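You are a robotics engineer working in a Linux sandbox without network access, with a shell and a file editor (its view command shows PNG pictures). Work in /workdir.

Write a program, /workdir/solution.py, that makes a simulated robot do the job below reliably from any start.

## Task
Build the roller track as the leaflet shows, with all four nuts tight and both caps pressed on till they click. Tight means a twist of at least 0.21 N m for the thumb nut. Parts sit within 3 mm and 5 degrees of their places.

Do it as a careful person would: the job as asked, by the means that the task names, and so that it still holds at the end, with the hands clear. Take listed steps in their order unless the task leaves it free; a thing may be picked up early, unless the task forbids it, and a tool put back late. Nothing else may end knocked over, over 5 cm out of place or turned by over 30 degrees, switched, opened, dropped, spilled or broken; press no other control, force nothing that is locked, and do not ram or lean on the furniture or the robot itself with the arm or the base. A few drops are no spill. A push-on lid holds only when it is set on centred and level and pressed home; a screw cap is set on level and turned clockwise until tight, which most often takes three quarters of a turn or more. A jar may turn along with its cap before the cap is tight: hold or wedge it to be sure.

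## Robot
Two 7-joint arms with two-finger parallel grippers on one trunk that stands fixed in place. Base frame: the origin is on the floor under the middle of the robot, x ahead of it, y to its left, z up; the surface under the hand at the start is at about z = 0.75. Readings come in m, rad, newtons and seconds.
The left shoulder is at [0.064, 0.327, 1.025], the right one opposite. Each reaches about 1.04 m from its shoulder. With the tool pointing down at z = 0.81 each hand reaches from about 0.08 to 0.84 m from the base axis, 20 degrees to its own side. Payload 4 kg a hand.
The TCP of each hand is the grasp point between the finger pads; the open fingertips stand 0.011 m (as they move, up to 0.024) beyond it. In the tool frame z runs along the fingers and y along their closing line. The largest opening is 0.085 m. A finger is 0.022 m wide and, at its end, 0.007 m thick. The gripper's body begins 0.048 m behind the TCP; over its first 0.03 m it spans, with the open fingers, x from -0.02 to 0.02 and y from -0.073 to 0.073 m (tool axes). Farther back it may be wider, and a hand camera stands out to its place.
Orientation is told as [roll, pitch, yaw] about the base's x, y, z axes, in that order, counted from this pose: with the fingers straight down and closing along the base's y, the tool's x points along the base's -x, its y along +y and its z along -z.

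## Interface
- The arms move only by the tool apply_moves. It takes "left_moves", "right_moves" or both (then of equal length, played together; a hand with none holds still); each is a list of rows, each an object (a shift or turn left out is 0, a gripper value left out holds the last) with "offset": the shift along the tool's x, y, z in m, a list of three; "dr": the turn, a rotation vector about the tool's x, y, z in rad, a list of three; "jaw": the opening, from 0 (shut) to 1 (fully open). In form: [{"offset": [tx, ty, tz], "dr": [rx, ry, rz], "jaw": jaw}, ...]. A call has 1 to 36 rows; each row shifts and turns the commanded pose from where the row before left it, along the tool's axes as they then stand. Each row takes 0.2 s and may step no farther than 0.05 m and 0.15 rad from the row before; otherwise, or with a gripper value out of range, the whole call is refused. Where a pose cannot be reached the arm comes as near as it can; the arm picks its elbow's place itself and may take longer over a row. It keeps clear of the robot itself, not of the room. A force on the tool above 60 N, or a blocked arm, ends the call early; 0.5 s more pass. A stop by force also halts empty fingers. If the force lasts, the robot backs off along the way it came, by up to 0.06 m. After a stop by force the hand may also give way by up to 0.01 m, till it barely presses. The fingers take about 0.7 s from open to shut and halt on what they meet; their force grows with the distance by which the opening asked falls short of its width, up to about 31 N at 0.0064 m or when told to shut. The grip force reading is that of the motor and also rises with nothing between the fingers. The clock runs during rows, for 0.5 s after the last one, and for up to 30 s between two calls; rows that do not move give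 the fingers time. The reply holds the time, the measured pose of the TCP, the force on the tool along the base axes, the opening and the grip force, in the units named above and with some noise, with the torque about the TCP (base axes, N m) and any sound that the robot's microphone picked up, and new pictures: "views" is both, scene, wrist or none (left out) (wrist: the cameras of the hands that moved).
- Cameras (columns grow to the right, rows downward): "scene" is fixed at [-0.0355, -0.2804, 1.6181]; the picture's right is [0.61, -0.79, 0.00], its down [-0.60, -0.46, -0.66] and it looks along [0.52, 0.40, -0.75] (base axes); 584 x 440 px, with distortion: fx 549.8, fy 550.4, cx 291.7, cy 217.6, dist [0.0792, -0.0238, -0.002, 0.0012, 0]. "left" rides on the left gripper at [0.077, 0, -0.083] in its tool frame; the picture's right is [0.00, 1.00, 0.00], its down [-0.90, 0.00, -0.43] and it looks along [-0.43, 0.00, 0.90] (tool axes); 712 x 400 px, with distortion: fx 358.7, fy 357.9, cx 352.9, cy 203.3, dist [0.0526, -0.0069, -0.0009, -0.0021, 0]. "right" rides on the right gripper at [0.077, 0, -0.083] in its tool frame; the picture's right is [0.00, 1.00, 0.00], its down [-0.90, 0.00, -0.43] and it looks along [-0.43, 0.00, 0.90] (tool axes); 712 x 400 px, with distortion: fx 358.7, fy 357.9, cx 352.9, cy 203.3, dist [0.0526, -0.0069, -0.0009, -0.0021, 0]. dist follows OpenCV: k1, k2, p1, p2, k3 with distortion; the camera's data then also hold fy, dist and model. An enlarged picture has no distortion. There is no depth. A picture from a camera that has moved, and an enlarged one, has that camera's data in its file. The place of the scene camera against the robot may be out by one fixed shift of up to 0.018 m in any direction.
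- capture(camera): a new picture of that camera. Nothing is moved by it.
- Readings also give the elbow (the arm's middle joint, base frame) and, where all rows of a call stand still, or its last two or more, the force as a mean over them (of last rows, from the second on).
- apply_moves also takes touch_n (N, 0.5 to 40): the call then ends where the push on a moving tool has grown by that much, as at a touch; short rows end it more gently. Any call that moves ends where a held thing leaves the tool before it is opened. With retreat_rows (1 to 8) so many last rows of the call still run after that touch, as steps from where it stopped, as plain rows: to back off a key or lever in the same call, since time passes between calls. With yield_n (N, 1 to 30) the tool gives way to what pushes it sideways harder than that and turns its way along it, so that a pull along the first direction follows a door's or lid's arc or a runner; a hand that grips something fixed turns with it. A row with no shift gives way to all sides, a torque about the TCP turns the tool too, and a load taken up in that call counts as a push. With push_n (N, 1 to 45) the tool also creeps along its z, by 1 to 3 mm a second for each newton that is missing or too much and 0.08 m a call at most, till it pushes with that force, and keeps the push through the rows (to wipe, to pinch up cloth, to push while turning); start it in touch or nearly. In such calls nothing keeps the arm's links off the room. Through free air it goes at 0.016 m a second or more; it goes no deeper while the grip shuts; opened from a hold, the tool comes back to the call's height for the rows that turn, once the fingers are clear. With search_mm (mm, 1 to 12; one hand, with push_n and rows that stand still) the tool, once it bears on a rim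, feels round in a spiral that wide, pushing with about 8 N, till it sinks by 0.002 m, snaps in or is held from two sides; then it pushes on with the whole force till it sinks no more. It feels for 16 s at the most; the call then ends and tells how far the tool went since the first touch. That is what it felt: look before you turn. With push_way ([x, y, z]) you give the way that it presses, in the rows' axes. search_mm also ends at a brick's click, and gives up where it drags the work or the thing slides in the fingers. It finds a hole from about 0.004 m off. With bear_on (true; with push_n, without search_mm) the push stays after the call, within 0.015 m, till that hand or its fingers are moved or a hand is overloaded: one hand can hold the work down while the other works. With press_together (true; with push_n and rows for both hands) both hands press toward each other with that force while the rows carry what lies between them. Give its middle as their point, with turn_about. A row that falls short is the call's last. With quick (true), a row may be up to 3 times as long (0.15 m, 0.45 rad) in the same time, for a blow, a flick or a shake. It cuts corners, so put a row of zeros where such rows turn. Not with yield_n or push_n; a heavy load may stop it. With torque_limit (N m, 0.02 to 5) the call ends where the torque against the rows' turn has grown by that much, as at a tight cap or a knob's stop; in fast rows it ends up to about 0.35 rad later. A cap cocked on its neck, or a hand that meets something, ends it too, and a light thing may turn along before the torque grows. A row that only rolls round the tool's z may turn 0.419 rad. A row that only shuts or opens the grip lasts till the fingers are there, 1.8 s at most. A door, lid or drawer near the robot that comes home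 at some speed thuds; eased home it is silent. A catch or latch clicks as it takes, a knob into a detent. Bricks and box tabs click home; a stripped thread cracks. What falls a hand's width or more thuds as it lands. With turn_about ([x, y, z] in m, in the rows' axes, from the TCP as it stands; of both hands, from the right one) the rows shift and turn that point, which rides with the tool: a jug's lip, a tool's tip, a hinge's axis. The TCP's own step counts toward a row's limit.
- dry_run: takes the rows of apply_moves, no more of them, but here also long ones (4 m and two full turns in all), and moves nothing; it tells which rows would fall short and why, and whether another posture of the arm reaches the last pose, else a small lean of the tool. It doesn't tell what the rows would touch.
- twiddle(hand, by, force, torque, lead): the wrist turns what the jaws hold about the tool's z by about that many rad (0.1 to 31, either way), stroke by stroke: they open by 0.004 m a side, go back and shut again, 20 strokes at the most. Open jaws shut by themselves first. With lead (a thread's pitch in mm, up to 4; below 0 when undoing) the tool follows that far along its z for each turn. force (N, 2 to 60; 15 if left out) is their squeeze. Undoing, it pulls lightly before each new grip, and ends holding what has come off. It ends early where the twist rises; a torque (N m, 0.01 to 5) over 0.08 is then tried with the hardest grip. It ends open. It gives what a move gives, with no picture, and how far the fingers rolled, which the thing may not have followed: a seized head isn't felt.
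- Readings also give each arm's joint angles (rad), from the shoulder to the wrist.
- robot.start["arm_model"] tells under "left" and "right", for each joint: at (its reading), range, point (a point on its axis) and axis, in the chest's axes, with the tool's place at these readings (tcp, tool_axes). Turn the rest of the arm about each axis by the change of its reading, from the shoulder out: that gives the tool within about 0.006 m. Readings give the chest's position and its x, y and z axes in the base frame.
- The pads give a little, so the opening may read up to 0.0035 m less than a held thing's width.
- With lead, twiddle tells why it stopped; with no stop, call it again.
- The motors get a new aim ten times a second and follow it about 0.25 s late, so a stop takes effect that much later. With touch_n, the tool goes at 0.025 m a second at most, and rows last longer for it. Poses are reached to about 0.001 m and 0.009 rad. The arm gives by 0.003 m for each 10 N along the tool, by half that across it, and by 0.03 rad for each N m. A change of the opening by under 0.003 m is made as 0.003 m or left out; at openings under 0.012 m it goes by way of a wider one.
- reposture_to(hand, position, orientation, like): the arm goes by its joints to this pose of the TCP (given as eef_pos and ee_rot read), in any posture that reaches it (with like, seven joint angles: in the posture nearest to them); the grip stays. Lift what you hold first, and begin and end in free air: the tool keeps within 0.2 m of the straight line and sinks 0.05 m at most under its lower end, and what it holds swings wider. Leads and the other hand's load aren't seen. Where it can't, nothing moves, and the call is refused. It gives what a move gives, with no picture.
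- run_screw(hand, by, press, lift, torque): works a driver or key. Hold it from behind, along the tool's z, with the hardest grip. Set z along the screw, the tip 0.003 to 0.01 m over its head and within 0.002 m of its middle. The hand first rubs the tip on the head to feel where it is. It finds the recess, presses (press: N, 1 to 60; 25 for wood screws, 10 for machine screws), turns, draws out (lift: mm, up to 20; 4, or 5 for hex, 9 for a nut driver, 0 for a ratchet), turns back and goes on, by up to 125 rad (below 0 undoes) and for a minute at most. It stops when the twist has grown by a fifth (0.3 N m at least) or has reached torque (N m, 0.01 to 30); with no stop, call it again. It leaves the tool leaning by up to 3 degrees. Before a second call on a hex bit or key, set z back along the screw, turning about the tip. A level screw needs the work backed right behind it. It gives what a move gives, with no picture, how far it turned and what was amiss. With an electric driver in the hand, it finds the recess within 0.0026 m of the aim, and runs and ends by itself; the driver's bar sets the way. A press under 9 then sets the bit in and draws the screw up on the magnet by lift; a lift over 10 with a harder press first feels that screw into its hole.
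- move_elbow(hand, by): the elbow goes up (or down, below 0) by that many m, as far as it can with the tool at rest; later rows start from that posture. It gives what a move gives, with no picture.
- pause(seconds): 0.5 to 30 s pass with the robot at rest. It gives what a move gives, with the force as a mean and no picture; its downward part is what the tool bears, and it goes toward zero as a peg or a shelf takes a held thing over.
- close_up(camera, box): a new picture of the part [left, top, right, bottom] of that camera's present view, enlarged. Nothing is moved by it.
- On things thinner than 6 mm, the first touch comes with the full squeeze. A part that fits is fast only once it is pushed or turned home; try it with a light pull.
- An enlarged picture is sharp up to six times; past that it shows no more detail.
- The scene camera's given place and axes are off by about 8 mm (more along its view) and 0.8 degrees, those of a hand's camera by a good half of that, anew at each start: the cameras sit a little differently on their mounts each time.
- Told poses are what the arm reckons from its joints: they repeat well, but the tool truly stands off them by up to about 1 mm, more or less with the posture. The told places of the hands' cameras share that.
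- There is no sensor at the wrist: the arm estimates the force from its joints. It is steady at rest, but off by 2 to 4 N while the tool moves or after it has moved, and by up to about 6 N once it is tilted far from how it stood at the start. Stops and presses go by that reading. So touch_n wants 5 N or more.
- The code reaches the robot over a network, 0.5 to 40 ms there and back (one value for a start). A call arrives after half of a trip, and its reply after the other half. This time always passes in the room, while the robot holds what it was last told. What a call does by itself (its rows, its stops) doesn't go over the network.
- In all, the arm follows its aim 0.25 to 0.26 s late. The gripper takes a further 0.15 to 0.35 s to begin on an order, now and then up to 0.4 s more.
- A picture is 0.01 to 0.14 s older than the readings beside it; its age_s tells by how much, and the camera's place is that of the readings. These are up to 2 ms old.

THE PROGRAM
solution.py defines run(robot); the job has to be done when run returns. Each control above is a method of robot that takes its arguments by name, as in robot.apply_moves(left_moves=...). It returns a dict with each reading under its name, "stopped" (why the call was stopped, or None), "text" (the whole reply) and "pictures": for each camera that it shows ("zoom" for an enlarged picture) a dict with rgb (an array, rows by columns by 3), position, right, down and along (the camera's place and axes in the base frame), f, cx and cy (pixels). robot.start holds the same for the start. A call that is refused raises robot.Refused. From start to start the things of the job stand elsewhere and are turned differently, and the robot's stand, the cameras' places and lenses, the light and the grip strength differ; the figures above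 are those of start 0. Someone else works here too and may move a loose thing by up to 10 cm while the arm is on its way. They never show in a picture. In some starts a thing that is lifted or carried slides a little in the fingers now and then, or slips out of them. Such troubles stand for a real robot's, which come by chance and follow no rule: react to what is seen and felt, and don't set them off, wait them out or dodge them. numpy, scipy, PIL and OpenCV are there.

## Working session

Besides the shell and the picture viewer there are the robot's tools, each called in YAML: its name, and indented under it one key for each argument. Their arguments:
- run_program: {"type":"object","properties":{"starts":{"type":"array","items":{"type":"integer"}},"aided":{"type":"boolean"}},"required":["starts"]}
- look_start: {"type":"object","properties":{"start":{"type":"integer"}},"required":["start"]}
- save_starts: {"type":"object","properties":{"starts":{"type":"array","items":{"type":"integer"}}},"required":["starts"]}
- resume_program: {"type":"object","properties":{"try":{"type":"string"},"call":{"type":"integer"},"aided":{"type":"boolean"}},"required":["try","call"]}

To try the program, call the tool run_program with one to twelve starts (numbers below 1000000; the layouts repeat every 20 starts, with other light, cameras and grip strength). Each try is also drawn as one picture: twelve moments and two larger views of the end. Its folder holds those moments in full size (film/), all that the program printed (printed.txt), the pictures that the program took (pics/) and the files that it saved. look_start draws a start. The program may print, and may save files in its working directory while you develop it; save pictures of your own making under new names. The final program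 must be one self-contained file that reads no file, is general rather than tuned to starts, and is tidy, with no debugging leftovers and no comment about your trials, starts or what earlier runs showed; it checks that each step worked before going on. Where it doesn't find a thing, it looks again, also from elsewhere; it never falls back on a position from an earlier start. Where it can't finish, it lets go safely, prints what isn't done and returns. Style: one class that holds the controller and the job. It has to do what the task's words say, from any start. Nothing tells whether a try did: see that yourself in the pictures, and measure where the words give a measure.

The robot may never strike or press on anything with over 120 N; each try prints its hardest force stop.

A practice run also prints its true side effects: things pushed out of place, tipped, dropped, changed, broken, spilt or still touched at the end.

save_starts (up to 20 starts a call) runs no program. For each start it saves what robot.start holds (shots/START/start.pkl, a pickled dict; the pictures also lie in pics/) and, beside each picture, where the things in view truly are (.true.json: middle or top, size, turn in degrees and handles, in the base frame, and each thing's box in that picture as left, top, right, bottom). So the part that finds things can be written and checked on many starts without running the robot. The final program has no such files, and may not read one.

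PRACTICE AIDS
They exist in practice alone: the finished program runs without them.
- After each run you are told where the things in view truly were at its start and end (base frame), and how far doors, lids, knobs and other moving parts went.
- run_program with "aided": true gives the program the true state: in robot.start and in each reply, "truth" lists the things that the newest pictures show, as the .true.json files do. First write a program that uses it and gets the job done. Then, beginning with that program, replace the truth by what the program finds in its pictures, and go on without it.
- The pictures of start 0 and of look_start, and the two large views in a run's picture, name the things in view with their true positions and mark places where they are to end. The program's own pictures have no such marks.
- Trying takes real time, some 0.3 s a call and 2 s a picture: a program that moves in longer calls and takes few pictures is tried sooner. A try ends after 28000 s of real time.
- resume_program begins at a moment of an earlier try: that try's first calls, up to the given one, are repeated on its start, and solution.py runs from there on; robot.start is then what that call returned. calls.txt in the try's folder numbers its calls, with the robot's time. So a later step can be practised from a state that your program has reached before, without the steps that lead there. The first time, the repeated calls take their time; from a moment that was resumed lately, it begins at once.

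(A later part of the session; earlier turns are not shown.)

```bash
cd /workdir && ls -la . src dev && cat build.sh && cat src/a_geometry.py src/b0_head.py
```

```text
.:
total 96
drwxr-xr-x  8 agent agent  4096 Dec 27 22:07 .
drwxr-xr-x 22 root  root   4096 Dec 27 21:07 ..
-rwxr-xr-x  1 agent agent   289 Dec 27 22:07 build.sh
drwxr-xr-x  2 agent agent  4096 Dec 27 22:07 dev
drwxr-xr-x  2 agent agent  4096 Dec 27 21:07 pics
drwxr-xr-x 14 agent agent  4096 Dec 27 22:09 runs
drwxr-xr-x 22 agent agent  4096 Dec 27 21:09 shots
-rw-r--r--  1 agent agent 57343 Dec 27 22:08 solution.py
drwxr-xr-x  2 agent agent  4096 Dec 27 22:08 src
drwxr-xr-x  3 agent agent  4096 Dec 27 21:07 start0

dev:
total 80
drwxr-xr-x 2 agent agent 4096 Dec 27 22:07 .
drwxr-xr-x 8 agent agent 4096 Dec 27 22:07 ..
-rw-r--r-- 1 agent agent 2988 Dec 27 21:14 base.py
-rw-r--r-- 1 agent agent 1489 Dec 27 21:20 cam.py
-rw-r--r-- 1 agent agent 2080 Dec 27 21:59 colors.py
-rw-r--r-- 1 agent agent 4213 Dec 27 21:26 core.py
-rw-r--r-- 1 agent agent 1058 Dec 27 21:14 e1.py
-rw-r--r-- 1 agent agent 2237 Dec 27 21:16 e2.py
-rw-r--r-- 1 agent agent 1865 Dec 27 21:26 e3.py
-rw-r--r-- 1 agent agent 1725 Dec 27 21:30 e4.py
-rw-r--r-- 1 agent agent 3276 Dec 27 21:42 e5.py
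-rw-r--r-- 1 agent agent 5445 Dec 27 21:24 geo.py
-rw-r--r-- 1 agent agent  897 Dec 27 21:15 mont.py
-rw-r--r-- 1 agent agent 1133 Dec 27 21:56 ortho.py
-rw-r--r-- 1 agent agent  757 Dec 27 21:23 ov.py
-rw-r--r-- 1 agent agent 1700 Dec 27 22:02 vt.py
-rw-r--r-- 1 agent agent 4226 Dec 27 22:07 wrap.py

src:
total 76
drwxr-xr-x 2 agent agent  4096 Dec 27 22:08 .
drwxr-xr-x 8 agent agent  4096 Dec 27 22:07 ..
-rw-r--r-- 1 agent agent 12471 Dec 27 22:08 a_geometry.py
-rw-r--r-- 1 agent agent   999 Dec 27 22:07 b0_head.py
-rw-r--r-- 1 agent agent  9832 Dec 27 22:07 b_vision.py
-rw-r--r-- 1 agent agent  6831 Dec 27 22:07 c_motion.py
-rw-r--r-- 1 agent agent  6971 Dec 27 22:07 d_world.py
-rw-r--r-- 1 agent agent  7024 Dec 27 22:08 e_plan.py
-rw-r--r-- 1 agent agent  8989 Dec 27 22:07 f_job.py
#!/bin/bash
# usage: build.sh [extra dev files]  -> solution.py
cd /workdir; cat src/a_geometry.py src/b0_head.py src/b_vision.py src/c_motion.py src/d_world.py src/e_plan.py src/f_job.py "$@" > solution.py; python3 -c "import ast;ast.parse(open('solution.py').read())"; wc -l solution.py
"""Builds the roller track: six rollers, two guide rails, four thumb nuts, the end stop and two caps.

Each part is found in the hand cameras' pictures by fitting the outline of its known shape, is gripped in a way that
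suits both where it lies and where it belongs, is measured again in the fingers, and is looked at once it is in place.
Poses are 4 x 4 matrices; lengths are in metres and angles in radians.
"""
from types import SimpleNamespace as Record

import cv2
import numpy as np
from numpy.linalg import inv, norm
from scipy.spatial.transform import Rotation

X, Y, UP = np.eye(3)
QUARTER = np.pi / 2
SIDE = {'left': 1, 'right': -1}
FINGERS_DOWN = np.diag([-1.0, 1.0, -1.0, 1.0])
FULL_OPENING = 0.085
TABLE = 0.75                 # about; the true height is measured
CELL = 0.003                 # of the top views and the height map
TRAVEL = 0.145               # height of the TCP over the work surface between places
HOVER = 0.06                 # how far above a grip the hand takes its last look
TIGHT = 0.4                  # N m; well over the 0.21 asked for, as the wrist's estimate is rough


# ---------------------------------------------------------------- poses

def unit(vectors):
    return vectors / (norm(vectors, axis=-1, keepdims=True) + 1e-12)


def dot(a, b):
    return np.sum(a * b, axis=-1)


def ramp(value, zero, one):
    return np.clip((value - zero) / (one - zero), 0, 1)


def pose(at=(0, 0, 0), turn=(0, 0, 0)):
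    """The pose with this position and this rotation vector."""
    result = np.eye(4)
    result[:3, :3], result[:3, 3] = Rotation.from_rotvec(np.array(turn, float)).as_matrix(), at
    return result


def turn_of(poses):
    return Rotation.from_matrix(poses[..., :3, :3]).as_rotvec()


def placed(where, points):
    return points @ where[:3, :3].T + where[:3, 3]


def nudged(where, shift=(0, 0, 0), turn=(0, 0, 0)):
    """A pose shifted, and turned about its own origin, in the base's axes."""
    return pose(where[:3, 3] + shift, turn) @ pose(-where[:3, 3]) @ where


def raised(where, height):
    return pose(height * UP) @ where


def tool_pose(at, yaw, lean=(0, 0, 0)):
    """Fingers down, turned about the vertical and then leant by a level rotation vector."""
    return pose(at, lean) @ pose(turn=yaw * UP) @ FINGERS_DOWN


def righting(axis):
    """The rotation vector that takes the vertical to this direction."""
    about = np.cross(UP, axis)
    return unit(about) * np.arctan2(norm(about), axis[2])


def yaw_and_lean(tool, near):
    """The inverse of tool_pose, with the yaw taken within half a turn of `near`."""
    lean = righting(-tool[:3, 2])
    level = pose(turn=-lean) @ tool @ FINGERS_DOWN
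    return near + (np.arctan2(level[1, 0], level[0, 0]) - near + np.pi) % (2 * np.pi) - np.pi, lean


def spins(count, axis=UP):
    return np.array([pose(turn=axis * 2 * np.pi * k / count) for k in range(count)])


# ---------------------------------------------------------------- shapes

def ring(radius, z, x=0.0, y=0.0, count=32):
    angle = np.arange(count) * 2 * np.pi / count
    return np.column_stack([x + radius * np.cos(angle), y + radius * np.sin(angle), np.full(count, z)])


def along_edges(starts, ends, lefts, rights, spacing):
    """Points along edges, each with the edge's direction and the normals of the faces to its left and right."""
    rows = []
    for start, end, left, right in zip(*np.broadcast_arrays(starts, ends, lefts, rights)):
        count = max(1, round(norm(end - start) / spacing))
        rows += [[start + (end - start) * (k + 0.5) / count, unit(end - start), left, right] for k in range(count)]
    return np.array(rows)


def piece(low, high, paint=None, ends=True, spacing=0.004):
    """A convex solid between two rings of corners. Its outline is looked for where it has a paint."""
    next_low, next_high = np.roll(low, -1, 0), np.roll(high, -1, 0)
    sides = unit(np.cross(next_low - low, high - low))
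    normals = np.vstack([sides, -UP, UP])
    faces = np.column_stack([normals, dot(normals, np.vstack([low, low[0], high[0]]))])
    edges = paint and np.vstack([along_edges(low, high, np.roll(sides, 1, 0), sides, spacing),
                                 along_edges(high, next_high, UP * ends, sides, spacing),
                                 along_edges(low, next_low, sides, -UP * ends, spacing)])
    return Record(faces=faces, corners=np.vstack([low, high]), paint=paint, edges=edges)


def block(x, y, z, *looks, **more):
    (x0, x1), (y0, y1) = sorted(x), sorted(y)
    return piece(*[np.array([[x0, y0, h], [x1, y0, h], [x1, y1, h], [x0, y1, h]]) for h in z], *looks, **more)


def rod(radius, z, *looks, x=0.0, y=0.0, count=32, **more):
    return piece(*[ring(radius, h, x, y, count) for h in z], *looks, **more)


def hole(radius, z, x=0.0):
    """The rim of a hole in a part's upper (z above 0) or lower face."""
    rim = ring(radius, z, x, count=16)[::-int(np.sign(z))]
    return Record(paint='hole', edges=along_edges(rim, np.roll(rim, -1, 0), np.sign(z) * UP, 0 * UP, 1))


def faces_at(where, solid):
    normals = solid.faces[:, :3] @ where[:3, :3].T
    return np.column_stack([normals, solid.faces[:, 3] + normals @ where[:3, 3]])


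def span(faces, origins, ways, margin=0.0):
    """At which t the lines origin + t * way enter and leave a convex solid; they miss it if entry comes last."""
    speed = ways @ faces[:, :3].T
    speed = np.where(abs(speed) < 1e-9, 1e-9, speed)
    t = (faces[:, 3] + margin - origins @ faces[:, :3].T) / speed
    return np.where(speed < 0, t, -np.inf).max(-1), np.where(speed > 0, t, np.inf).min(-1)


def tip_length(opening):
    """How far the fingertips stand beyond the TCP: they swing on an arc."""
    return np.sqrt(0.057 ** 2 - (opening / 2 - 0.006) ** 2) - 0.033


def finger_blocks(opening):
    half, tip = opening / 2, tip_length(opening)
    return [block((-wide, wide), (side * (half + inner), side * min(half + outer, 0.075)), (tip - back, tip - front))
            for side in (-1, 1) for wide, inner, outer, front, back in
            ((0.011, 0, 0.008, 0, 0.038), (0.011, 0.004, 0.014, 0.012, 0.05),
             (0.016, 0.004, 0.03, 0.044, 0.064), (0.02, 0.004, 0.042, 0.062, 0.08))]


def filling(blocks, spacing):
    """Points that fill upright blocks."""
    grids = [np.meshgrid(*[np.linspace(low, high, int((high - low) / spacing) + 2)
                           for low, high in zip(each.corners.min(0), each.corners.max(0))]) for each in blocks]
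    return np.vstack([np.stack(grid, -1).reshape(-1, 3) for grid in grids])


HAND_BODY = filling([block((-0.024, 0.024), (-0.077, 0.077), (-0.08, -0.045)),
                     block((-0.046, 0.046), (-0.05, 0.05), (-0.2, -0.08)),
                     block((0.03, 0.102), (-0.05, 0.05), (-0.125, -0.066))], 0.01)


# ---------------------------------------------------------------- the kit

def make_kind(name, pieces, holes=(), rests=((0, 0, 0),), round_=False, **more):
    """A kind of part. `rests` are the ways it can lie, the right way first; `twins` turn it into itself."""
    twins = spins(24) if round_ else spins(2)
    if more.pop('reversible', False):
        twins = np.vstack([twins, twins @ pose(turn=np.pi * Y)])
    outline = {}
    for each in [*pieces, *holes]:
        if each.paint:
            outline.setdefault(each.paint, []).append(each.edges)
    corners = np.vstack([each.corners for each in pieces])
    rests = [pose(turn=turn) for turn in rests]
    return Record(name=name, pieces=pieces, outline={paint: np.vstack(edges) for paint, edges in outline.items()},
                  paint=pieces[0].paint, corners=corners, twins=twins, round=round_,
                  rests=[raised(rest, -placed(rest, corners)[:, 2].min()) for rest in rests], **more)


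STUDS = [(x, y) for y in (-0.085, 0.115) for x in (-0.085, 0.085)]
PEGS = [(x, -0.153) for x in (-0.045, 0.045)]

# The frame's origin is on the surface under its middle; x runs across it and y along it, away from the pegs.
FRAME = make_kind(
    'frame',
    [block((side * 0.076, side * 0.097), (-0.165, 0.165), (0.003, 0.04), 'blue', spacing=0.005) for side in (-1, 1)]
    + [block((-0.096, 0.096), (-0.165, -0.141), (0.003, 0.04), 'blue'),
       block((-0.096, 0.096), (0.145, 0.165), (0.003, 0.016), 'blue')]
    + [rod(0.003, (0.04, 0.066), x=x, y=y, count=8) for x, y in STUDS]
    + [rod(0.004, (0.04, 0.079), x=x, y=y, count=8) for x, y in PEGS],
    plan_size=(0.194, 0.33))

# `widths` are gripped across the part's y (and z); the fingertips reach `bite` past `waist`, at least `least_bite`;
# `entry` is how far above its seat the part first meets the frame.
ROLLER = make_kind(
    'roller', [rod(0.0125, (-0.068, 0.068), 'steel', ends=False), rod(0.0125, (-0.074, 0.074), count=16),
               rod(0.004, (-0.092, 0.092), count=8)],
    rests=[QUARTER * Y], round_=True, reversible=True, plan_size=(0.136, 0.022),
    widths=[0.025], waist=0.0, bite=0.011, least_bite=0.005, entry=0.011,
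    seats=[pose((0, -0.11 + 0.05 * k, 0.034), QUARTER * Y) for k in range(6)])
RAIL = make_kind(
    'guide rail', [block((-0.145, 0.145), (-0.0095, 0.0095), (-0.007, 0.007), 'yellow', spacing=0.005)],
    [hole(0.0037, z, x) for z in (-0.007, 0.007) for x in (-0.1, 0.1)],
    rests=[(0, 0, 0), QUARTER * X], reversible=True, plan_size=(0.29, 0.022),
    widths=[0.019], waist=0.0, bite=0.0045, least_bite=-0.003, entry=0.026,
    seats=[pose((x, 0.015, 0.047), QUARTER * UP) for x in (-0.085, 0.085)])
NUT = make_kind(
    'thumb nut', [rod(0.0138, (-0.002, 0.008), 'black'), rod(0.007, (-0.008, -0.001), 'black', count=16)],
    [hole(0.0032, 0.008), hole(0.0045, -0.008)],
    rests=[(0, 0, 0), QUARTER * Y, np.pi * Y, 0.71 * Y], round_=True, plan_size=(0.029, 0.029),
    widths=[0.028], waist=0.003, bite=0.007, least_bite=-0.002, entry=0.006,
    seats=[pose((x, y, 0.068)) for x, y in STUDS])
STOP = make_kind(
    'end stop', [block((-0.068, 0.068), (-0.01, 0.01), (-0.015, 0.015), 'red')],
    [hole(0.0048, z, x) for z in (-0.015, 0.015) for x in (-0.045, 0.045)],
    rests=[(0, 0, 0), QUARTER * Y, QUARTER * X], reversible=True, plan_size=(0.138, 0.03),
    widths=[0.02, 0.03], waist=0.0, bite=0.006, least_bite=-0.006, entry=0.039,
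    seats=[pose((0, -0.153, 0.055))])
CAP = make_kind(
    'cap', [rod(0.008, (-0.008, 0.006), 'white'), piece(ring(0.008, 0.006), ring(0.006, 0.008), 'white')],
    [hole(0.0045, -0.008)],
    rests=[(0, 0, 0), QUARTER * Y, np.pi * Y], round_=True, plan_size=(0.018, 0.018),
    widths=[0.016], waist=0.0, bite=0.004, least_bite=-0.003, entry=0.006,
    seats=[pose((x, y, 0.081)) for x, y in PEGS])
LEAFLET_ORDER = [ROLLER, RAIL, NUT, STOP, CAP]


# ---------------------------------------------------------------- pictures

def likeness(rgb, paint):
    """How much each colour looks like a paint, from 0 to 1. Colours are scaled so that bare wood is (1.1, 1, 0.8)."""
    red, green, blue = np.moveaxis(np.log(rgb + 0.06), -1, 0)
    cool, light = blue - red, rgb[..., 1]
    neutral = ramp(cool, -0.27, 0.02) * ramp(cool, 0.6, 0.4)
    if paint == 'blue':
        return 0.6 * ramp(cool, -0.28, 0.1) + 0.4 * ramp(cool, 0.2, 0.6)
    if paint == 'yellow':
        return ramp(cool, -0.5, -0.9) * ramp(green - red, -0.65, -0.45)
    if paint == 'red':
        return ramp(green - red, -0.35, -0.7)
    if paint == 'black':
        return ramp(light, 0.95, 0.55) * ramp(cool, -0.33, -0.1) * ramp(cool, 0.65, 0.45)
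    if paint == 'steel':
        return neutral * ramp(light, 0.35, 0.8)
    if paint == 'white':
        return neutral * ramp(light, 0.3, 1.9)
    return red + green + blue


def project(view, camera, points):
    """The pixels at which points show, and their depths."""
    local = (points - camera[:3, 3]) @ camera[:3, :3]
    depth = np.maximum(local[..., 2], 1e-3)
    x, y = local[..., 0] / depth, local[..., 1] / depth
    k1, k2, p1, p2 = view.lens[:4]
    square = np.minimum(x * x + y * y, 2.5)
    swell = 1 + k1 * square + k2 * square ** 2
    bent = np.stack([x * swell + 2 * p1 * x * y + p2 * (square + 2 * x * x),
                     y * swell + p1 * (square + 2 * y * y) + 2 * p2 * x * y], -1)
    return (bent * view.focal + view.middle).astype(np.float32), depth


def inside(view, pixels, margin=3):
    return np.all((pixels > margin) & (pixels < np.array(view.rgb.shape[1::-1]) - 1 - margin), axis=-1)


def sample(picture, pixels):
    return cv2.remap(picture, pixels, None, cv2.INTER_LINEAR, borderMode=cv2.BORDER_REPLICATE)


class RollerTrack:
    """Drives the robot through the job. A step that goes wrong raises RuntimeError and is tried afresh."""

    def __init__(self, robot):
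        self.robot, self.state = robot, robot.start
        joints = {hand: np.array(robot.start['arm_model'][hand]['point']) for hand in SIDE}
        self.shoulder = {hand: robot.start['chest position'] + points[1] @ np.array(robot.start['chest axes'])
                         for hand, points in joints.items()}
        links = np.diff([*joints['left'][1::2], robot.start['arm_model']['left']['tcp']], axis=0)
        self.upper_arm, self.forearm, self.hand_length = norm(links, axis=1)
        self.mount = {hand: np.eye(4) for hand in SIDE}
        self.gain = {}
        self.grid = np.dstack(np.meshgrid(np.arange(0.2, 0.98, CELL), np.arange(-0.66, 0.66, CELL), indexing='ij'))
        self.surface = TABLE
        self.overview = []
        self.frame, self.parts = None, []
        self.held = None
        self.parked = set()
```

```bash
cd /workdir && cat src/b_vision.py src/c_motion.py
```

```text
    # ------------------------------------------------------------ measuring in pictures

    def make_view(self, hand, picture):
        told = np.eye(4)
        told[:3, 3] = picture['position']
        told[:3, :3] = Rotation.from_matrix(np.column_stack([picture[k] for k in ('right', 'down', 'along')])).as_matrix()
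        tool = self.tool(hand)
        return Record(hand=hand, told=told, tool=tool, lens=picture.get('dist', np.zeros(5)),
                      rgb=cv2.GaussianBlur(np.asarray(picture['rgb'], np.float32), (0, 0), 0.7),
                      focal=np.array([picture['f'], picture.get('fy', picture['f'])]),
                      middle=np.array([picture['cx'], picture['cy']]),
                      fingers=[faces_at(tool, each) for each in finger_blocks(self.opening(hand))])

    def camera(self, view):
        return view.told @ self.mount[view.hand]

    def balance(self, hand, views):
        """Scales a camera's colours by the wood, which fills most of its pictures."""
        rgb = np.vstack([view.rgb[:240:4, ::4].reshape(-1, 3) for view in views])
        wood = rgb[(rgb[:, 0] > 1.1 * rgb[:, 2]) & (rgb[:, 0] < 2 * rgb[:, 2])]
        self.gain[hand] = (np.array([1.1, 1, 0.8]) / np.median(wood, axis=0)).astype(np.float32)

    def solids_near(self, part):
        """The faces of the other known things that may hide a part."""
        return [faces_at(other.pose, each) for other in self.known() if other is not part
                for each in other.kind.pieces
                if norm(placed(other.pose, each.corners.mean(0)) - part.pose[:3, 3]) < 0.25]

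    def trace(self, kind, where, view, reach, screens):
        """Looks for the outline of a part within `reach` of where it should show.

        Gives, for each point of it that should be in sight: its place, the outward direction across the line of
        sight, the size of a pixel there, and how far out the edge lies (nan where there is none).
        """
        camera = self.camera(view)
        eye, found = camera[:3, 3], []
        for paint, edges in kind.outline.items():
            points, (ways, lefts, rights) = placed(where, edges[:, 0]), edges[:, 1:].swapaxes(0, 1) @ where[:3, :3].T
            sight = points - eye
            facing = 0.3 * norm(sight, axis=1) * (paint == 'hole')
            side = 1 * (dot(sight, lefts) < -facing) - 1 * (dot(sight, rights) < 0)
            pixels, depth = project(view, camera, points)
            keep = np.flatnonzero((side != 0) & inside(view, pixels, 5) & (norm(np.cross(unit(sight), ways), axis=1) > 0.2))
            for each in kind.pieces:
                enter, leave = span(faces_at(where, each), eye, sight[keep], -0.0002)
                keep = keep[(enter > leave) | ((enter > 0.999) & (paint == 'hole'))]
            for faces in view.fingers + screens:
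                enter, leave = span(faces, eye, sight[keep], 0.0005)
                keep = keep[(enter > leave) | (enter > 0.99)]
            if len(keep):
                outward = unit(np.cross(sight[keep], ways[keep])) * side[keep, None]
                pixel = depth[keep] / view.focal[0]
                offset = self.edge_offsets(view, paint, points[keep], ways[keep], outward, pixel, reach)
                found.append(np.column_stack([points[keep], outward, pixel, offset]))
        return np.vstack(found) if found else np.zeros((0, 8))

    def edge_offsets(self, view, paint, points, ways, outward, pixel, reach):
        """Where, along short lines across an outline, the paint gives way to something else."""
        reach = np.maximum(reach, 2.5 * pixel)
        step = np.maximum(0.5 * pixel, reach / 24)
        half, gap = int(np.median(reach / step)) + 1, max(2, int(np.median(2 * pixel / step)))
        marks = np.arange(-half - gap, half + gap + 1)
        lines = points[:, None] + (step[:, None] * marks)[..., None] * outward[:, None]
        spread = ways * np.maximum(1.3 * pixel, 0.0003)[:, None]
        camera = self.camera(view)
        rgb = np.mean([sample(view.rgb, project(view, camera, lines + k * spread[:, None])[0]) for k in (-1, 0, 1)], 0)
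        rgb *= self.gain[view.hand]
        like = likeness(rgb, paint)
        drop = np.clip(like[:, :-2 * gap] - like[:, 2 * gap:], 0, 1)
        change = norm(rgb[:, 2:] - rgb[:, :-2], axis=2)[:, gap - 1:len(marks) - gap - 1]
        marks = marks[gap:-gap]
        best = np.argmax(drop * np.sqrt(change) * (1 - 0.4 * (marks / half) ** 2), axis=1)
        rows = np.arange(len(best))
        peak = change * (abs(marks - marks[best, None]) <= gap)
        peak = np.clip(peak - 0.7 * peak.max(1, keepdims=True), 0, None) + 1e-12
        offset = step * (peak @ marks) / peak.sum(1)
        return np.where((drop[rows, best] > 0.2) & (abs(offset) < reach), offset, np.nan)

    def fit(self, kind, start, views, spread, reach, screens=(), axes=np.eye(3), tune=False):
        """The pose near `start` at which a part's outline matches the views best.

        `spread` tells how far (3 shifts, 3 turns, along `axes`) it may be from `start`. With `tune`, the place of the
        camera on the hand is fitted too. `support` is the share of the outline in sight that was found.
        """
        spread = np.r_[spread, np.array([6e-3] * 3 + [0.012] * 3) * (1 if tune else 1e-6)]
        basis = np.kron(np.eye(4), axes)
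        stiffness = basis @ np.diag(spread ** -2.0) @ basis.T
        where, total = start, np.zeros(12)
        for reach in [*np.geomspace(reach, 0.001, 2 + int(2.5 * np.log(reach / 0.001))), 0.001]:
            traces = [self.trace(kind, where, view, reach, list(screens)) for view in views]
            slopes, offsets, weights = [], [], []
            for view, trace in zip(views, traces):
                trace, camera = trace[np.isfinite(trace[:, 7])], self.camera(view)
                points, outward = trace[:, :3], trace[:, 3:6]
                slopes.append(np.hstack([outward, np.cross(points - where[:3, 3], outward), -outward @ camera[:3, :3],
                                         np.cross(camera[:3, 3] - points, outward) @ camera[:3, :3]]))
                offsets.append(trace[:, 7])
                weights.append(1 / (trace[:, 6] ** 2 + 0.0004 ** 2) / (1 + len(trace) / 100))
            slopes, offsets, weights = np.vstack(slopes), np.concatenate(offsets), np.concatenate(weights)
            change = np.zeros(12)
            for scale in (1, 0.5, 0.3, 0.25, 0.25):
                weighted = slopes.T * weights / (1 + ((offsets - slopes @ change) / (scale * reach)) ** 2)
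                change = np.linalg.solve(weighted @ slopes + stiffness, weighted @ offsets - stiffness @ total)
            total += change
            where = nudged(where, change[:3], change[3:6])
            if tune:
                self.mount[views[0].hand] = self.mount[views[0].hand] @ pose(change[6:9], change[9:])
        hits = [np.exp(-0.5 * (np.nan_to_num(t[:, 7], nan=1) / (0.0004 + t[:, 6])) ** 2) for t in traces]
        hit = np.concatenate(hits)
        return Record(pose=where, support=hit.sum() / (len(hit) + 4), evidence=np.sum(hit - 0.5),
                      last_support=hits[-1].sum() / (len(hits[-1]) + 4))

    def top_view(self, views, height, pictures):
        """The mean of pictures, as seen on a level plane from above, and how many of them show each cell."""
        points = np.dstack([self.grid, np.full(self.grid.shape[:2], height)])
        total, count = 0, 0
        for view, picture in zip(views, pictures):
            camera = self.camera(view)
            clear = np.ones(view.rgb.shape[:2], np.float32)
            for each in finger_blocks(FULL_OPENING):
                corners = project(view, camera, placed(view.tool, each.corners))[0]
                cv2.fillConvexPoly(clear, cv2.convexHull(np.clip(corners, -2000, 2000).astype(np.int32)), 0)
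            pixels, _ = project(view, camera, points)
            steep = unit(camera[:3, 3] - points)[..., 2]
            weight = sample(cv2.erode(clear, np.ones((15, 15))), pixels) * inside(view, pixels) * steep ** 6 * (steep > 0.6)
            total, count = total + sample(picture, pixels) * weight, count + weight
        return (total / (count + 1e-6)).astype(np.float32), count

    def candidates(self, kind, views, height):
        """Poses, likeliest first, at which a patch of a part's colour and size shows on a level plane."""
        paints = [likeness(view.rgb * self.gain[view.hand], kind.paint) ** 2 for view in views]
        top, _ = self.top_view(views, height, paints)
        length, width = kind.plan_size
        cells = int((np.hypot(length, width) / 2 + 0.012) / CELL)
        offsets = CELL * np.dstack(np.mgrid[-cells:cells + 1, -cells:cells + 1])
        yaws = np.arange(0, np.pi, np.pi / 48) if length != width else np.zeros(1)
        scores = []
        for yaw in yaws:
            along, across = np.moveaxis(abs(offsets @ pose(turn=yaw * UP)[:2, :2]), -1, 0)
            out = np.hypot(along, across) - length / 2 if length == width else np.maximum(along - length / 2, across - width / 2)
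            body = (out < 0) & (out > -0.022)
            beside = ~body & (out < 0.012) & (out > -0.04)
            scores.append(cv2.filter2D(top, -1, (body / body.sum() - beside / beside.sum()).astype(np.float32)))
        score, found = np.max(scores, 0), []
        while score.max() > 0.25 and len(found) < 14:
            cell = np.unravel_index(np.argmax(score), score.shape)
            yaw = yaws[np.argmax([each[cell] for each in scores])]
            found.append(nudged(pose((*self.grid[cell], height), turn_of(kind.rests[0])), turn=yaw * UP))
            along, across = np.moveaxis(abs((self.grid - self.grid[cell]) @ pose(turn=yaw * UP)[:2, :2]), -1, 0)
            score[(along < 0.6 * length + 0.005) & (across < 0.6 * width + 0.005)] = 0
        return found

    # ------------------------------------------------------------ moving

    def call(self, control, **arguments):
        reply = getattr(self.robot, control)(**arguments)
        if 'left_eef_pos' in reply:
            self.state = reply
        return reply

    def tool(self, hand):
        turn = Rotation.from_euler('xyz', self.state[hand + '_ee_rot']).as_rotvec()
        return pose(self.state[hand + '_eef_pos'], turn) @ FINGERS_DOWN

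    def opening(self, hand):
        return self.state[hand + '_width']

    def posture(self, hand, tools):
        """The arm's bearing, stretch, wrist bend and wrist twist at tool poses, with the elbow up."""
        along = tools[..., :3, 2]
        way = tools[..., :3, 3] - self.hand_length * along - self.shoulder[hand]
        stretch = norm(way, axis=-1)
        cosine = np.clip((self.forearm ** 2 + stretch ** 2 - self.upper_arm ** 2) / (2 * self.forearm * stretch), -1, 1)
        downward = unit(np.cross(np.cross(way, -UP), way))
        forearm = cosine[..., None] * unit(way) + np.sqrt(1 - cosine ** 2)[..., None] * downward
        twist = np.arctan2(-dot(forearm, tools[..., :3, 1]), -dot(forearm, tools[..., :3, 0])) % (2 * np.pi)
        return Record(bearing=np.arctan2(way[..., 1], way[..., 0]), way=way, twist=twist,
                      bend=np.arccos(np.clip(dot(forearm, along), -1, 1)))

    def strain(self, hand, tools, lift=0.0):
        """How awkward tool poses are for an arm; infinite where it cannot take them and rise from them by `lift`."""
        arm = self.posture(hand, tools)
        spare = self.upper_arm + self.forearm - 0.008 - norm(arm.way + lift * UP, axis=-1)
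        lean, twist = np.arccos(np.clip(-tools[..., 2, 2], -1, 1)), abs(arm.twist - np.pi)
        cost = 3 * lean ** 2 + 0.6 * ramp(spare, 0.04, 0) ** 2 + ramp(twist, 1.8, 2.7) ** 2 + 0.03 * twist
        possible = ((spare > 0) & (norm(arm.way[..., :2], axis=-1) > 0.24) & (twist < 2.7)
                    & (arm.bend > 0.4) & (arm.bend < 1.9) & (lean < 1.14))
        return np.where(possible, cost, np.inf)

    def within_reach(self, hand, tool):
        """A tool pose, drawn toward the shoulder as far as needed."""
        way = self.posture(hand, tool).way
        level = np.sqrt((self.upper_arm + self.forearm - 0.015) ** 2 - way[2] ** 2)
        return nudged(tool, -unit(way * [1, 1, 0]) * max(0, norm(way[:2]) - level))

    def move(self, hand, *targets, step=0.045, jaw=None, **options):
        """Takes the tool through poses in straight lines, and says why if it was stopped."""
        now, rows = self.tool(hand), []
        twist = np.pi - SIDE[hand] * self.state[hand + '_joint angles'][6]
        here = np.hstack([now[:3, 3], *yaw_and_lean(now, self.posture(hand, now).bearing + twist)])
        for target in targets:
            arm = self.posture(hand, target)
            there = np.hstack([target[:3, 3], *yaw_and_lean(target, arm.bearing + arm.twist)])
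            change = there - here
            count = int(max(norm(change[:3]) / step, (abs(change[3]) + norm(change[4:])) / 0.14)) + 1
            for each in np.linspace(here, there, count + 1)[1:]:
                then = tool_pose(each[:3], each[3], each[4:])
                rows.append({'offset': (inv(now) @ then)[:3, 3].tolist(), 'dr': turn_of(inv(now) @ then).tolist()})
                now = then
            here = there
        if jaw is not None:
            rows[0]['jaw'] = min(jaw / FULL_OPENING, 1.0)
        self.parked.discard(hand)
        for first in range(0, len(rows), 36):
            stopped = self.call('apply_moves', **{hand + '_moves': rows[first:first + 36]}, **options)['stopped']
            if stopped:
                return stopped
        return None

    def glide(self, hand, *targets, **options):
        """A move through free air, which has to arrive."""
        stopped = self.move(hand, *targets, **options)
        error = inv(self.tool(hand)) @ targets[-1]
        if stopped or norm(error[:3, 3]) > 0.008 or norm(turn_of(error)) > 0.05:
            raise RuntimeError(f'the {hand} hand did not get where it was going ({stopped})')

    def travel(self, hand, target, jaw=None):
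        """Goes to a pose by way of a height that clears the work, with the other arm out of the way."""
        for other in SIDE.keys() - {hand}:
            self.park(other)
        now = self.tool(hand)
        error = inv(now) @ target
        if norm((target - now)[:2, 3]) < 0.015 and norm(turn_of(error)) < 0.15:
            return self.glide(hand, target, jaw=jaw)
        ceiling = self.surface + TRAVEL
        if self.held:
            ceiling += max(0, -min(placed(each @ self.held.grip, self.held.part.kind.corners)[:, 2].min() - each[2, 3]
                                   for each in (now, target)) - 0.04)
        over = [self.within_reach(hand, raised(each, ceiling - each[2, 3])) if each[2, 3] < ceiling - 0.005 else each
                for each in (now, target)]
        self.glide(hand, *(over[1:] if over[0] is now else over), jaw=jaw)
        if over[1] is not target:
            self.glide(hand, target, step=0.03)

    def set_jaws(self, hand, opening):
        self.call('apply_moves', **{hand + '_moves': [{'jaw': min(opening / FULL_OPENING, 1.0)}]})

    def park(self, hand):
        """Takes an arm to its own side and gives it the posture that the plans count on."""
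        if hand in self.parked:
            return
        now, spot = self.tool(hand), np.array([0.4, 0.5 * SIDE[hand], TABLE + 0.28])
        if now[2, 3] < self.surface + TRAVEL + 0.06:
            self.move(hand, self.within_reach(hand, raised(now, self.surface + TRAVEL + 0.07 - now[2, 3])))
        like = [-1.0, 0.4, -0.5, 1.6, 0.2, 1.3, 1.8]
        self.call('reposture_to', hand=hand, position=spot.tolist(), orientation=[0, 0, QUARTER * SIDE[hand]], like=like)
        self.parked.add(hand)

    def look(self, hand, part=None):
        """A view from a hand's camera, enlarged round a part if one is given."""
        if part is None:
            return self.make_view(hand, self.call('capture', camera=hand)['pictures'][hand])
        wide = self.make_view(hand, self.robot.start['pictures'][hand])
        camera = self.tool(hand) @ self.on_tool[hand] @ self.mount[hand]
        pixels, depth = project(wide, camera, placed(part.pose, part.kind.corners))
        size, margin = np.array(wide.rgb.shape[1::-1]), 0.014 * wide.focal[0] / np.median(depth)
        low, high = np.clip([pixels.min(0) - margin, pixels.max(0) + margin], 0, size)
        half = size * np.clip(np.max((high - low) / size), 0.25, 1) / 2
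        middle = np.clip((low + high) / 2, half, size - half)
        box = [int(each) for each in (*(middle - half), *(middle + half))]
        return self.make_view(hand, self.call('close_up', camera=hand, box=box)['pictures']['zoom'])
```

```bash
cd /workdir && cat src/d_world.py src/e_plan.py
```

```text
    # ------------------------------------------------------------ knowing where things are

    def known(self):
        return [self.frame] + self.parts if self.frame else []

    def survey(self):
        """Looks over the whole table with both hands, and finds the frame and the loose parts."""
        self.overview = []
        for hand, side in SIDE.items():
            for x, y, yaw in ((0.5, 0.34, 1.57), (0.54, 0.16, 1.57), (0.54, -0.02, 1.57), (0.42, 0.08, 0.2)):
                self.travel(hand, tool_pose((x, y * side, TABLE + 0.29), yaw * side), jaw=FULL_OPENING)
                self.overview.append(self.look(hand))
            if hand not in self.gain:
                self.balance(hand, self.overview[-4:])
                self.find_frame(self.overview)
                self.calibrate(hand)
        self.find_frame(self.overview)
        self.parts = [part for part in self.parts if part.seat is not None]
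        for kind in LEAFLET_ORDER:
            self.find_loose(kind)

    def find_frame(self, views):
        guesses = [nudged(guess, (self.surface - guess[2, 3]) * UP, turn * UP)
                   for guess in self.candidates(FRAME, views, self.surface + 0.04)[:2] for turn in (0, np.pi)]
        fits = [self.fit(FRAME, guess, views, [0.02, 0.02, 0.01, 0.003, 0.003, 0.1], 0.015) for guess in guesses]
        if not fits or max(fit.support for fit in fits) < 0.2:
            raise RuntimeError('the frame is not in sight')
        self.move_frame(max(fits, key=lambda fit: fit.evidence).pose)

    def move_frame(self, where):
        self.frame = self.frame or Record(kind=FRAME)
        self.frame.pose = pose(where[:3, 3], turn_of(where) * UP)
        for part in self.parts:
            if part.seat is not None:
                part.pose = self.frame.pose @ part.seat

    def calibrate(self, hand):
        """Finds how a camera sits on its hand, from views of the frame from several sides."""
        side, middle = SIDE[hand], self.frame.pose[:3, 3] + 0.03 * UP
        bearing = self.posture(hand, tool_pose(middle, 0)).bearing
        views = [view for view in self.overview if view.hand == hand]
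        for twist, lean in ((0.8, (0, 0)), (1.6, (-0.5, 0)), (2.4, (0, 0.45)), (3.9, (0, 0))):
            tool = tool_pose(middle, bearing + twist * side)
            tool = tool @ pose(turn=(lean[1] * side, lean[0], 0))
            camera = tool @ self.on_tool[hand]
            aim = camera[:3, 3] + 0.27 * unit(camera[:3, 2] - 0.15 * camera[:3, 1])
            self.travel(hand, self.within_reach(hand, nudged(tool, middle - aim)))
            views.append(self.look(hand))
        for reach in (0.012, 0.003):
            fit = self.fit(FRAME, self.frame.pose, views, [0.02, 0.02, 0.02, 0.001, 0.001, 0.1], reach, tune=True)
            self.move_frame(fit.pose)
        if fit.support < 0.4:
            self.mount[hand] = np.eye(4)
            del self.gain[hand]
            raise RuntimeError(f'the {hand} camera could not be matched to the frame')
        self.surface = fit.pose[2, 3]

    def track_frame(self, view, moved=0.003):
        """Follows small shifts of the frame, which stands loose."""
        spread = [moved / 3, moved / 3, 0.0004, 1e-4, 1e-4, 2 * moved]
        fit = self.fit(FRAME, self.frame.pose, [view], spread, moved, self.solids_near(self.frame))
        if fit.support < 0.35 and moved < 0.01:
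            return self.track_frame(view, 0.015)
        if fit.support < 0.35:
            raise RuntimeError('the frame is not where it was')
        self.move_frame(fit.pose)

    def find_loose(self, kind):
        """Adds the parts of a kind that show in the overview, first on the table and then on top of the work."""
        for lift in (0, 0.045):
            for guess in self.candidates(kind, self.overview, self.surface + kind.rests[0][2, 3] + lift):
                if sum(part.kind is kind for part in self.parts) == len(kind.seats):
                    return
                part = Record(kind=kind, pose=guess, seat=None, views=self.best_views(guess[:3, 3]))
                if not self.taken(part) and self.identify(part).support > 0.5 and not self.taken(part):
                    self.parts.append(part)

    def best_views(self, point):
        """The views of the overview that show a point largest, past the fingers."""
        shown = []
        for view in self.overview:
            camera = self.camera(view)
            pixel, _ = project(view, camera, point)
            spans = [span(faces, camera[:3, 3], point - camera[:3, 3], 0.003) for faces in view.fingers]
            if inside(view, pixel, 15) and all(enter > leave for enter, leave in spans):
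                shown.append((norm(point - camera[:3, 3]), len(shown), view))
        return [view for _, _, view in sorted(shown)[:4]]

    def taken(self, part):
        """Whether a place is off the table's height or filled by something else that is known."""
        middle = part.pose[:3, 3]
        return not part.views or not -0.008 < middle[2] - self.surface < 0.11 or any(
            np.all(faces[:, :3] @ middle - faces[:, 3] < 0.003) for faces in self.solids_near(part))

    def identify(self, part):
        """Works out from its views where a loose part is and how it lies."""
        kind, screens = part.kind, self.solids_near(part)
        long = kind.plan_size[0] > 0.1
        spread = [0.01, 0.01, 0.015] + [0.1 if long else 0.3] * 3
        fits = [self.fit(kind, part.pose, part.views, spread, 0.012 if long else 0.006, screens)]
        heading = turn_of(fits[0].pose @ inv(kind.rests[0])) * UP
        for rest in kind.rests:
            count = 1 if abs(rest[2, 2]) > 0.99 or (long and abs(rest[2, 0]) < 0.5) or kind is ROLLER else 8
            if count == 1 or fits[0].support < 0.75:
                for spin in spins(count):
                    guess = pose(fits[0].pose[:3, 3], heading) @ spin @ pose(turn=turn_of(rest))
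                    fits.append(self.fit(kind, guess, part.views, spread, 0.005, screens))
        best = max(fits, key=lambda fit: fit.evidence)
        part.pose = self.levelled(kind, best.pose)
        return best

    @staticmethod
    def levelled(kind, where):
        """A pose that is all but level made quite so, with a round part turned so that its y is level."""
        nearest = np.argmax(abs(where[2, :3]))
        axis = where[:3, nearest] * np.sign(where[2, nearest])
        if not kind.round:
            tilt = righting(axis)
            across = where[:3, 0] * dot(tilt, where[:3, 0])
            return nudged(where, turn=-tilt if norm(tilt) < 0.012 else -across * (norm(across) < 0.06))
        tilt, heading = np.arccos(np.clip(where[2, 2], -1, 1)), np.arctan2(where[1, 2], where[0, 2])
        square = round(tilt / QUARTER) * QUARTER
        if abs(tilt - square) < (0.015 if kind is ROLLER else 0.09):
            tilt, heading = square, heading * (square == QUARTER)
        return pose(where[:3, 3], heading * UP) @ pose(turn=tilt * Y)

    # ------------------------------------------------------------ planning grips

    def relief(self, without):
        """A height map of the known things, and of the surface at the height of the frame's feet."""
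        heights = np.full(self.grid.shape[:2], self.surface, np.float32)
        for thing in self.known():
            for each in thing.kind.pieces if thing is not without else ():
                cells = self.cells(placed(thing.pose, each.corners))
                patch = tuple(slice(low, high + 1) for low, high in zip(np.min(cells, 1), np.max(cells, 1)))
                feet = np.dstack([self.grid[patch], 0 * heights[patch]])
                enter, leave = span(faces_at(thing.pose, each), feet, UP, 0.001)
                heights[patch] = np.maximum(heights[patch], np.where(enter < leave, leave - 0.001, 0))
        return heights

    def cells(self, points):
        index = np.rint((points[:, :2] - self.grid[0, 0]) / CELL).astype(int)
        return tuple(np.clip(index, 0, np.array(self.grid.shape[:2]) - 1).T)

    def needed_lift(self, tool, fingers, heights):
        """By how much a tool pose has to be raised for the hand to clear everything."""
        tips, body = placed(tool, fingers), placed(tool, HAND_BODY)
        return max(0, np.max(heights[0][self.cells(tips)] - tips[:, 2]) + 0.0015,
                   np.max(heights[1][self.cells(body)] - body[:, 2]) + 0.004)

    def plan(self, part, goals, hands=tuple(SIDE), final=True):
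        """The best way for one hand to take a part from where it lies to one of some poses, or None.

        A part goes to its seat (`final`) only in a grip about its middle that leans little.
        """
        kind, options = part.kind, []
        heights = self.relief(part)
        heights = heights, cv2.dilate(heights, np.ones((5, 5)))
        ends = [part.pose @ kind.twins, np.vstack([goal @ kind.twins for goal in goals])]
        shifts = (0,) if final or kind is not STOP else (0, 0.045)
        for hand in hands:
            for roll, width in zip((0, QUARTER), kind.widths):
                for pitch, shift in np.ndindex(36, len(shifts)):
                    grip = pose((shifts[shift], 0, kind.waist), roll * X) @ pose(turn=np.radians(10 * pitch) * Y)
                    grip = grip @ pose((kind.bite - tip_length(width)) * UP)
                    costs = [self.end_costs(hand, kind, end, grip, lift)
                             for end, lift in zip(ends, (0.04, kind.entry + 0.01))]
                    costs[0] += 0.1 * abs(self.posture(hand, ends[0] @ grip).twist - self.posture(hand, self.tool(hand)).twist)
                    if final:
                        costs[1][(ends[1] @ grip)[:, 2, 2] > -0.75] = np.inf
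                    cost = costs[0].min() + costs[1].min() + 0.3 * (hand in self.parked)
                    if np.isfinite(cost):
                        options.append((cost, len(options), hand, width, shifts[shift], grip, costs))
        best = None
        for cost, _, hand, width, shift, grip, costs in sorted(options):
            if best and cost > best.cost:
                break
            fingers = filling(finger_blocks(width + 0.011), 0.004)
            chosen, cost = [], cost - costs[0].min() - costs[1].min()
            for end, strains in zip(ends, costs):
                order = [k for k in np.argsort(strains)[:16] if np.isfinite(strains[k])]
                lifts = np.array([self.needed_lift(end[k] @ grip, fingers, heights) for k in order])
                pick = np.argmin(strains[order] + 80 * lifts)
                chosen.append(end[order[pick]])
                grip = inv(chosen[-1]) @ raised(chosen[-1] @ grip, lifts[pick])
                cost += strains[order[pick]] + 80 * lifts[pick]
            waist = placed(inv(grip), np.array([shift, 0, kind.waist]))
            holds = tip_length(width) - waist[2] >= kind.least_bite and abs(waist[0]) < 0.009 and abs(waist[1]) < 0.004
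            if holds and self.body_clears(kind, grip) and (best is None or cost < best.cost):
                grip = grip @ pose(waist[1] * Y)
                best = Record(cost=cost, hand=hand, part=part, width=width, tool=chosen[0] @ grip, grip=inv(grip),
                              start=chosen[0], goal=chosen[1])
        return best

    def end_costs(self, hand, kind, places, grip, lift):
        """The cost of holding a part at each of some poses; the hand keeps on the robot's side of the work if it can."""
        tools = places @ grip
        camera = tools @ np.array([0.1, 0, -0.1, 1])
        overhang = np.maximum(camera[:, 0], tools[:, 0, 3] + 0.075 * abs(tools[:, 0, 1])) - self.back_edge
        level = abs(tools[:, 2, 1]) < (0.6 if kind is ROLLER else 0.3)
        return np.where(level, self.strain(hand, tools, lift) + 8 * np.maximum(overhang, 0), np.inf)

    @staticmethod
    def body_clears(kind, grip):
        points = placed(grip, HAND_BODY)
        return not any(np.any(np.all(points @ each.faces[:, :3].T < each.faces[:, 3] + 0.002, axis=1))
                       for each in kind.pieces)

    def free_spots(self, part):
        """Places on bare, even wood, well away from everything else."""
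        level = self.surface
        colours = np.dstack([self.top_view(self.overview, level, [
            np.log(view.rgb[..., k] * self.gain[view.hand][k] + 0.06) for view in self.overview])[0] for k in range(3)])
        seen = self.top_view(self.overview, level, [view.rgb[..., 0] for view in self.overview])[1] > 0.05
        rough = cv2.morphologyEx(colours, cv2.MORPH_GRADIENT, np.ones((3, 3))).max(2) > 0.12
        bare = seen & ~rough & (colours[..., 2] - colours[..., 0] < -0.15) & (self.relief(part) < level + 0.003)
        room = CELL * cv2.distanceTransform(bare.astype(np.uint8), cv2.DIST_L2, 5)
        on_frame = abs(placed(inv(self.frame.pose), np.dstack([self.grid, 0 * room]))[..., :2])
        room[np.all(on_frame < np.array(FRAME.plan_size) / 2, axis=-1)] = 0
        away = norm(self.grid - self.frame.pose[:2, 3] + (0.06, 0), axis=-1)
        score = np.minimum(room, 0.08) - 0.2 * away - 0.1 * norm(self.grid - part.pose[:2, 3], axis=-1)
        score[(room < 0.025) | (self.grid[..., 0] > self.back_edge - 0.03)] = -np.inf
        spots = []
        while np.isfinite(score.max()) and len(spots) < 3:
            spots.append(np.array([*self.grid[np.unravel_index(np.argmax(score), score.shape)], level]))
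            score[norm(self.grid - spots[-1][:2], axis=-1) < 0.05] = -np.inf
        return spots

    def plan_turnover(self, part):
        """A way to lay a part on a free spot the right way up, or else a quarter turn nearer to that."""
        spots = self.free_spots(part)
        for rest in part.kind.rests[:2]:
            for spot in spots:
                plan = self.plan(part, pose(spot) @ spins(1 if part.kind.round and rest[2, 2] > 0.99 else 12) @ rest, final=False)
                if plan:
                    return plan
        raise RuntimeError(f'there is no way to grip the {part.kind.name} as it lies')
```

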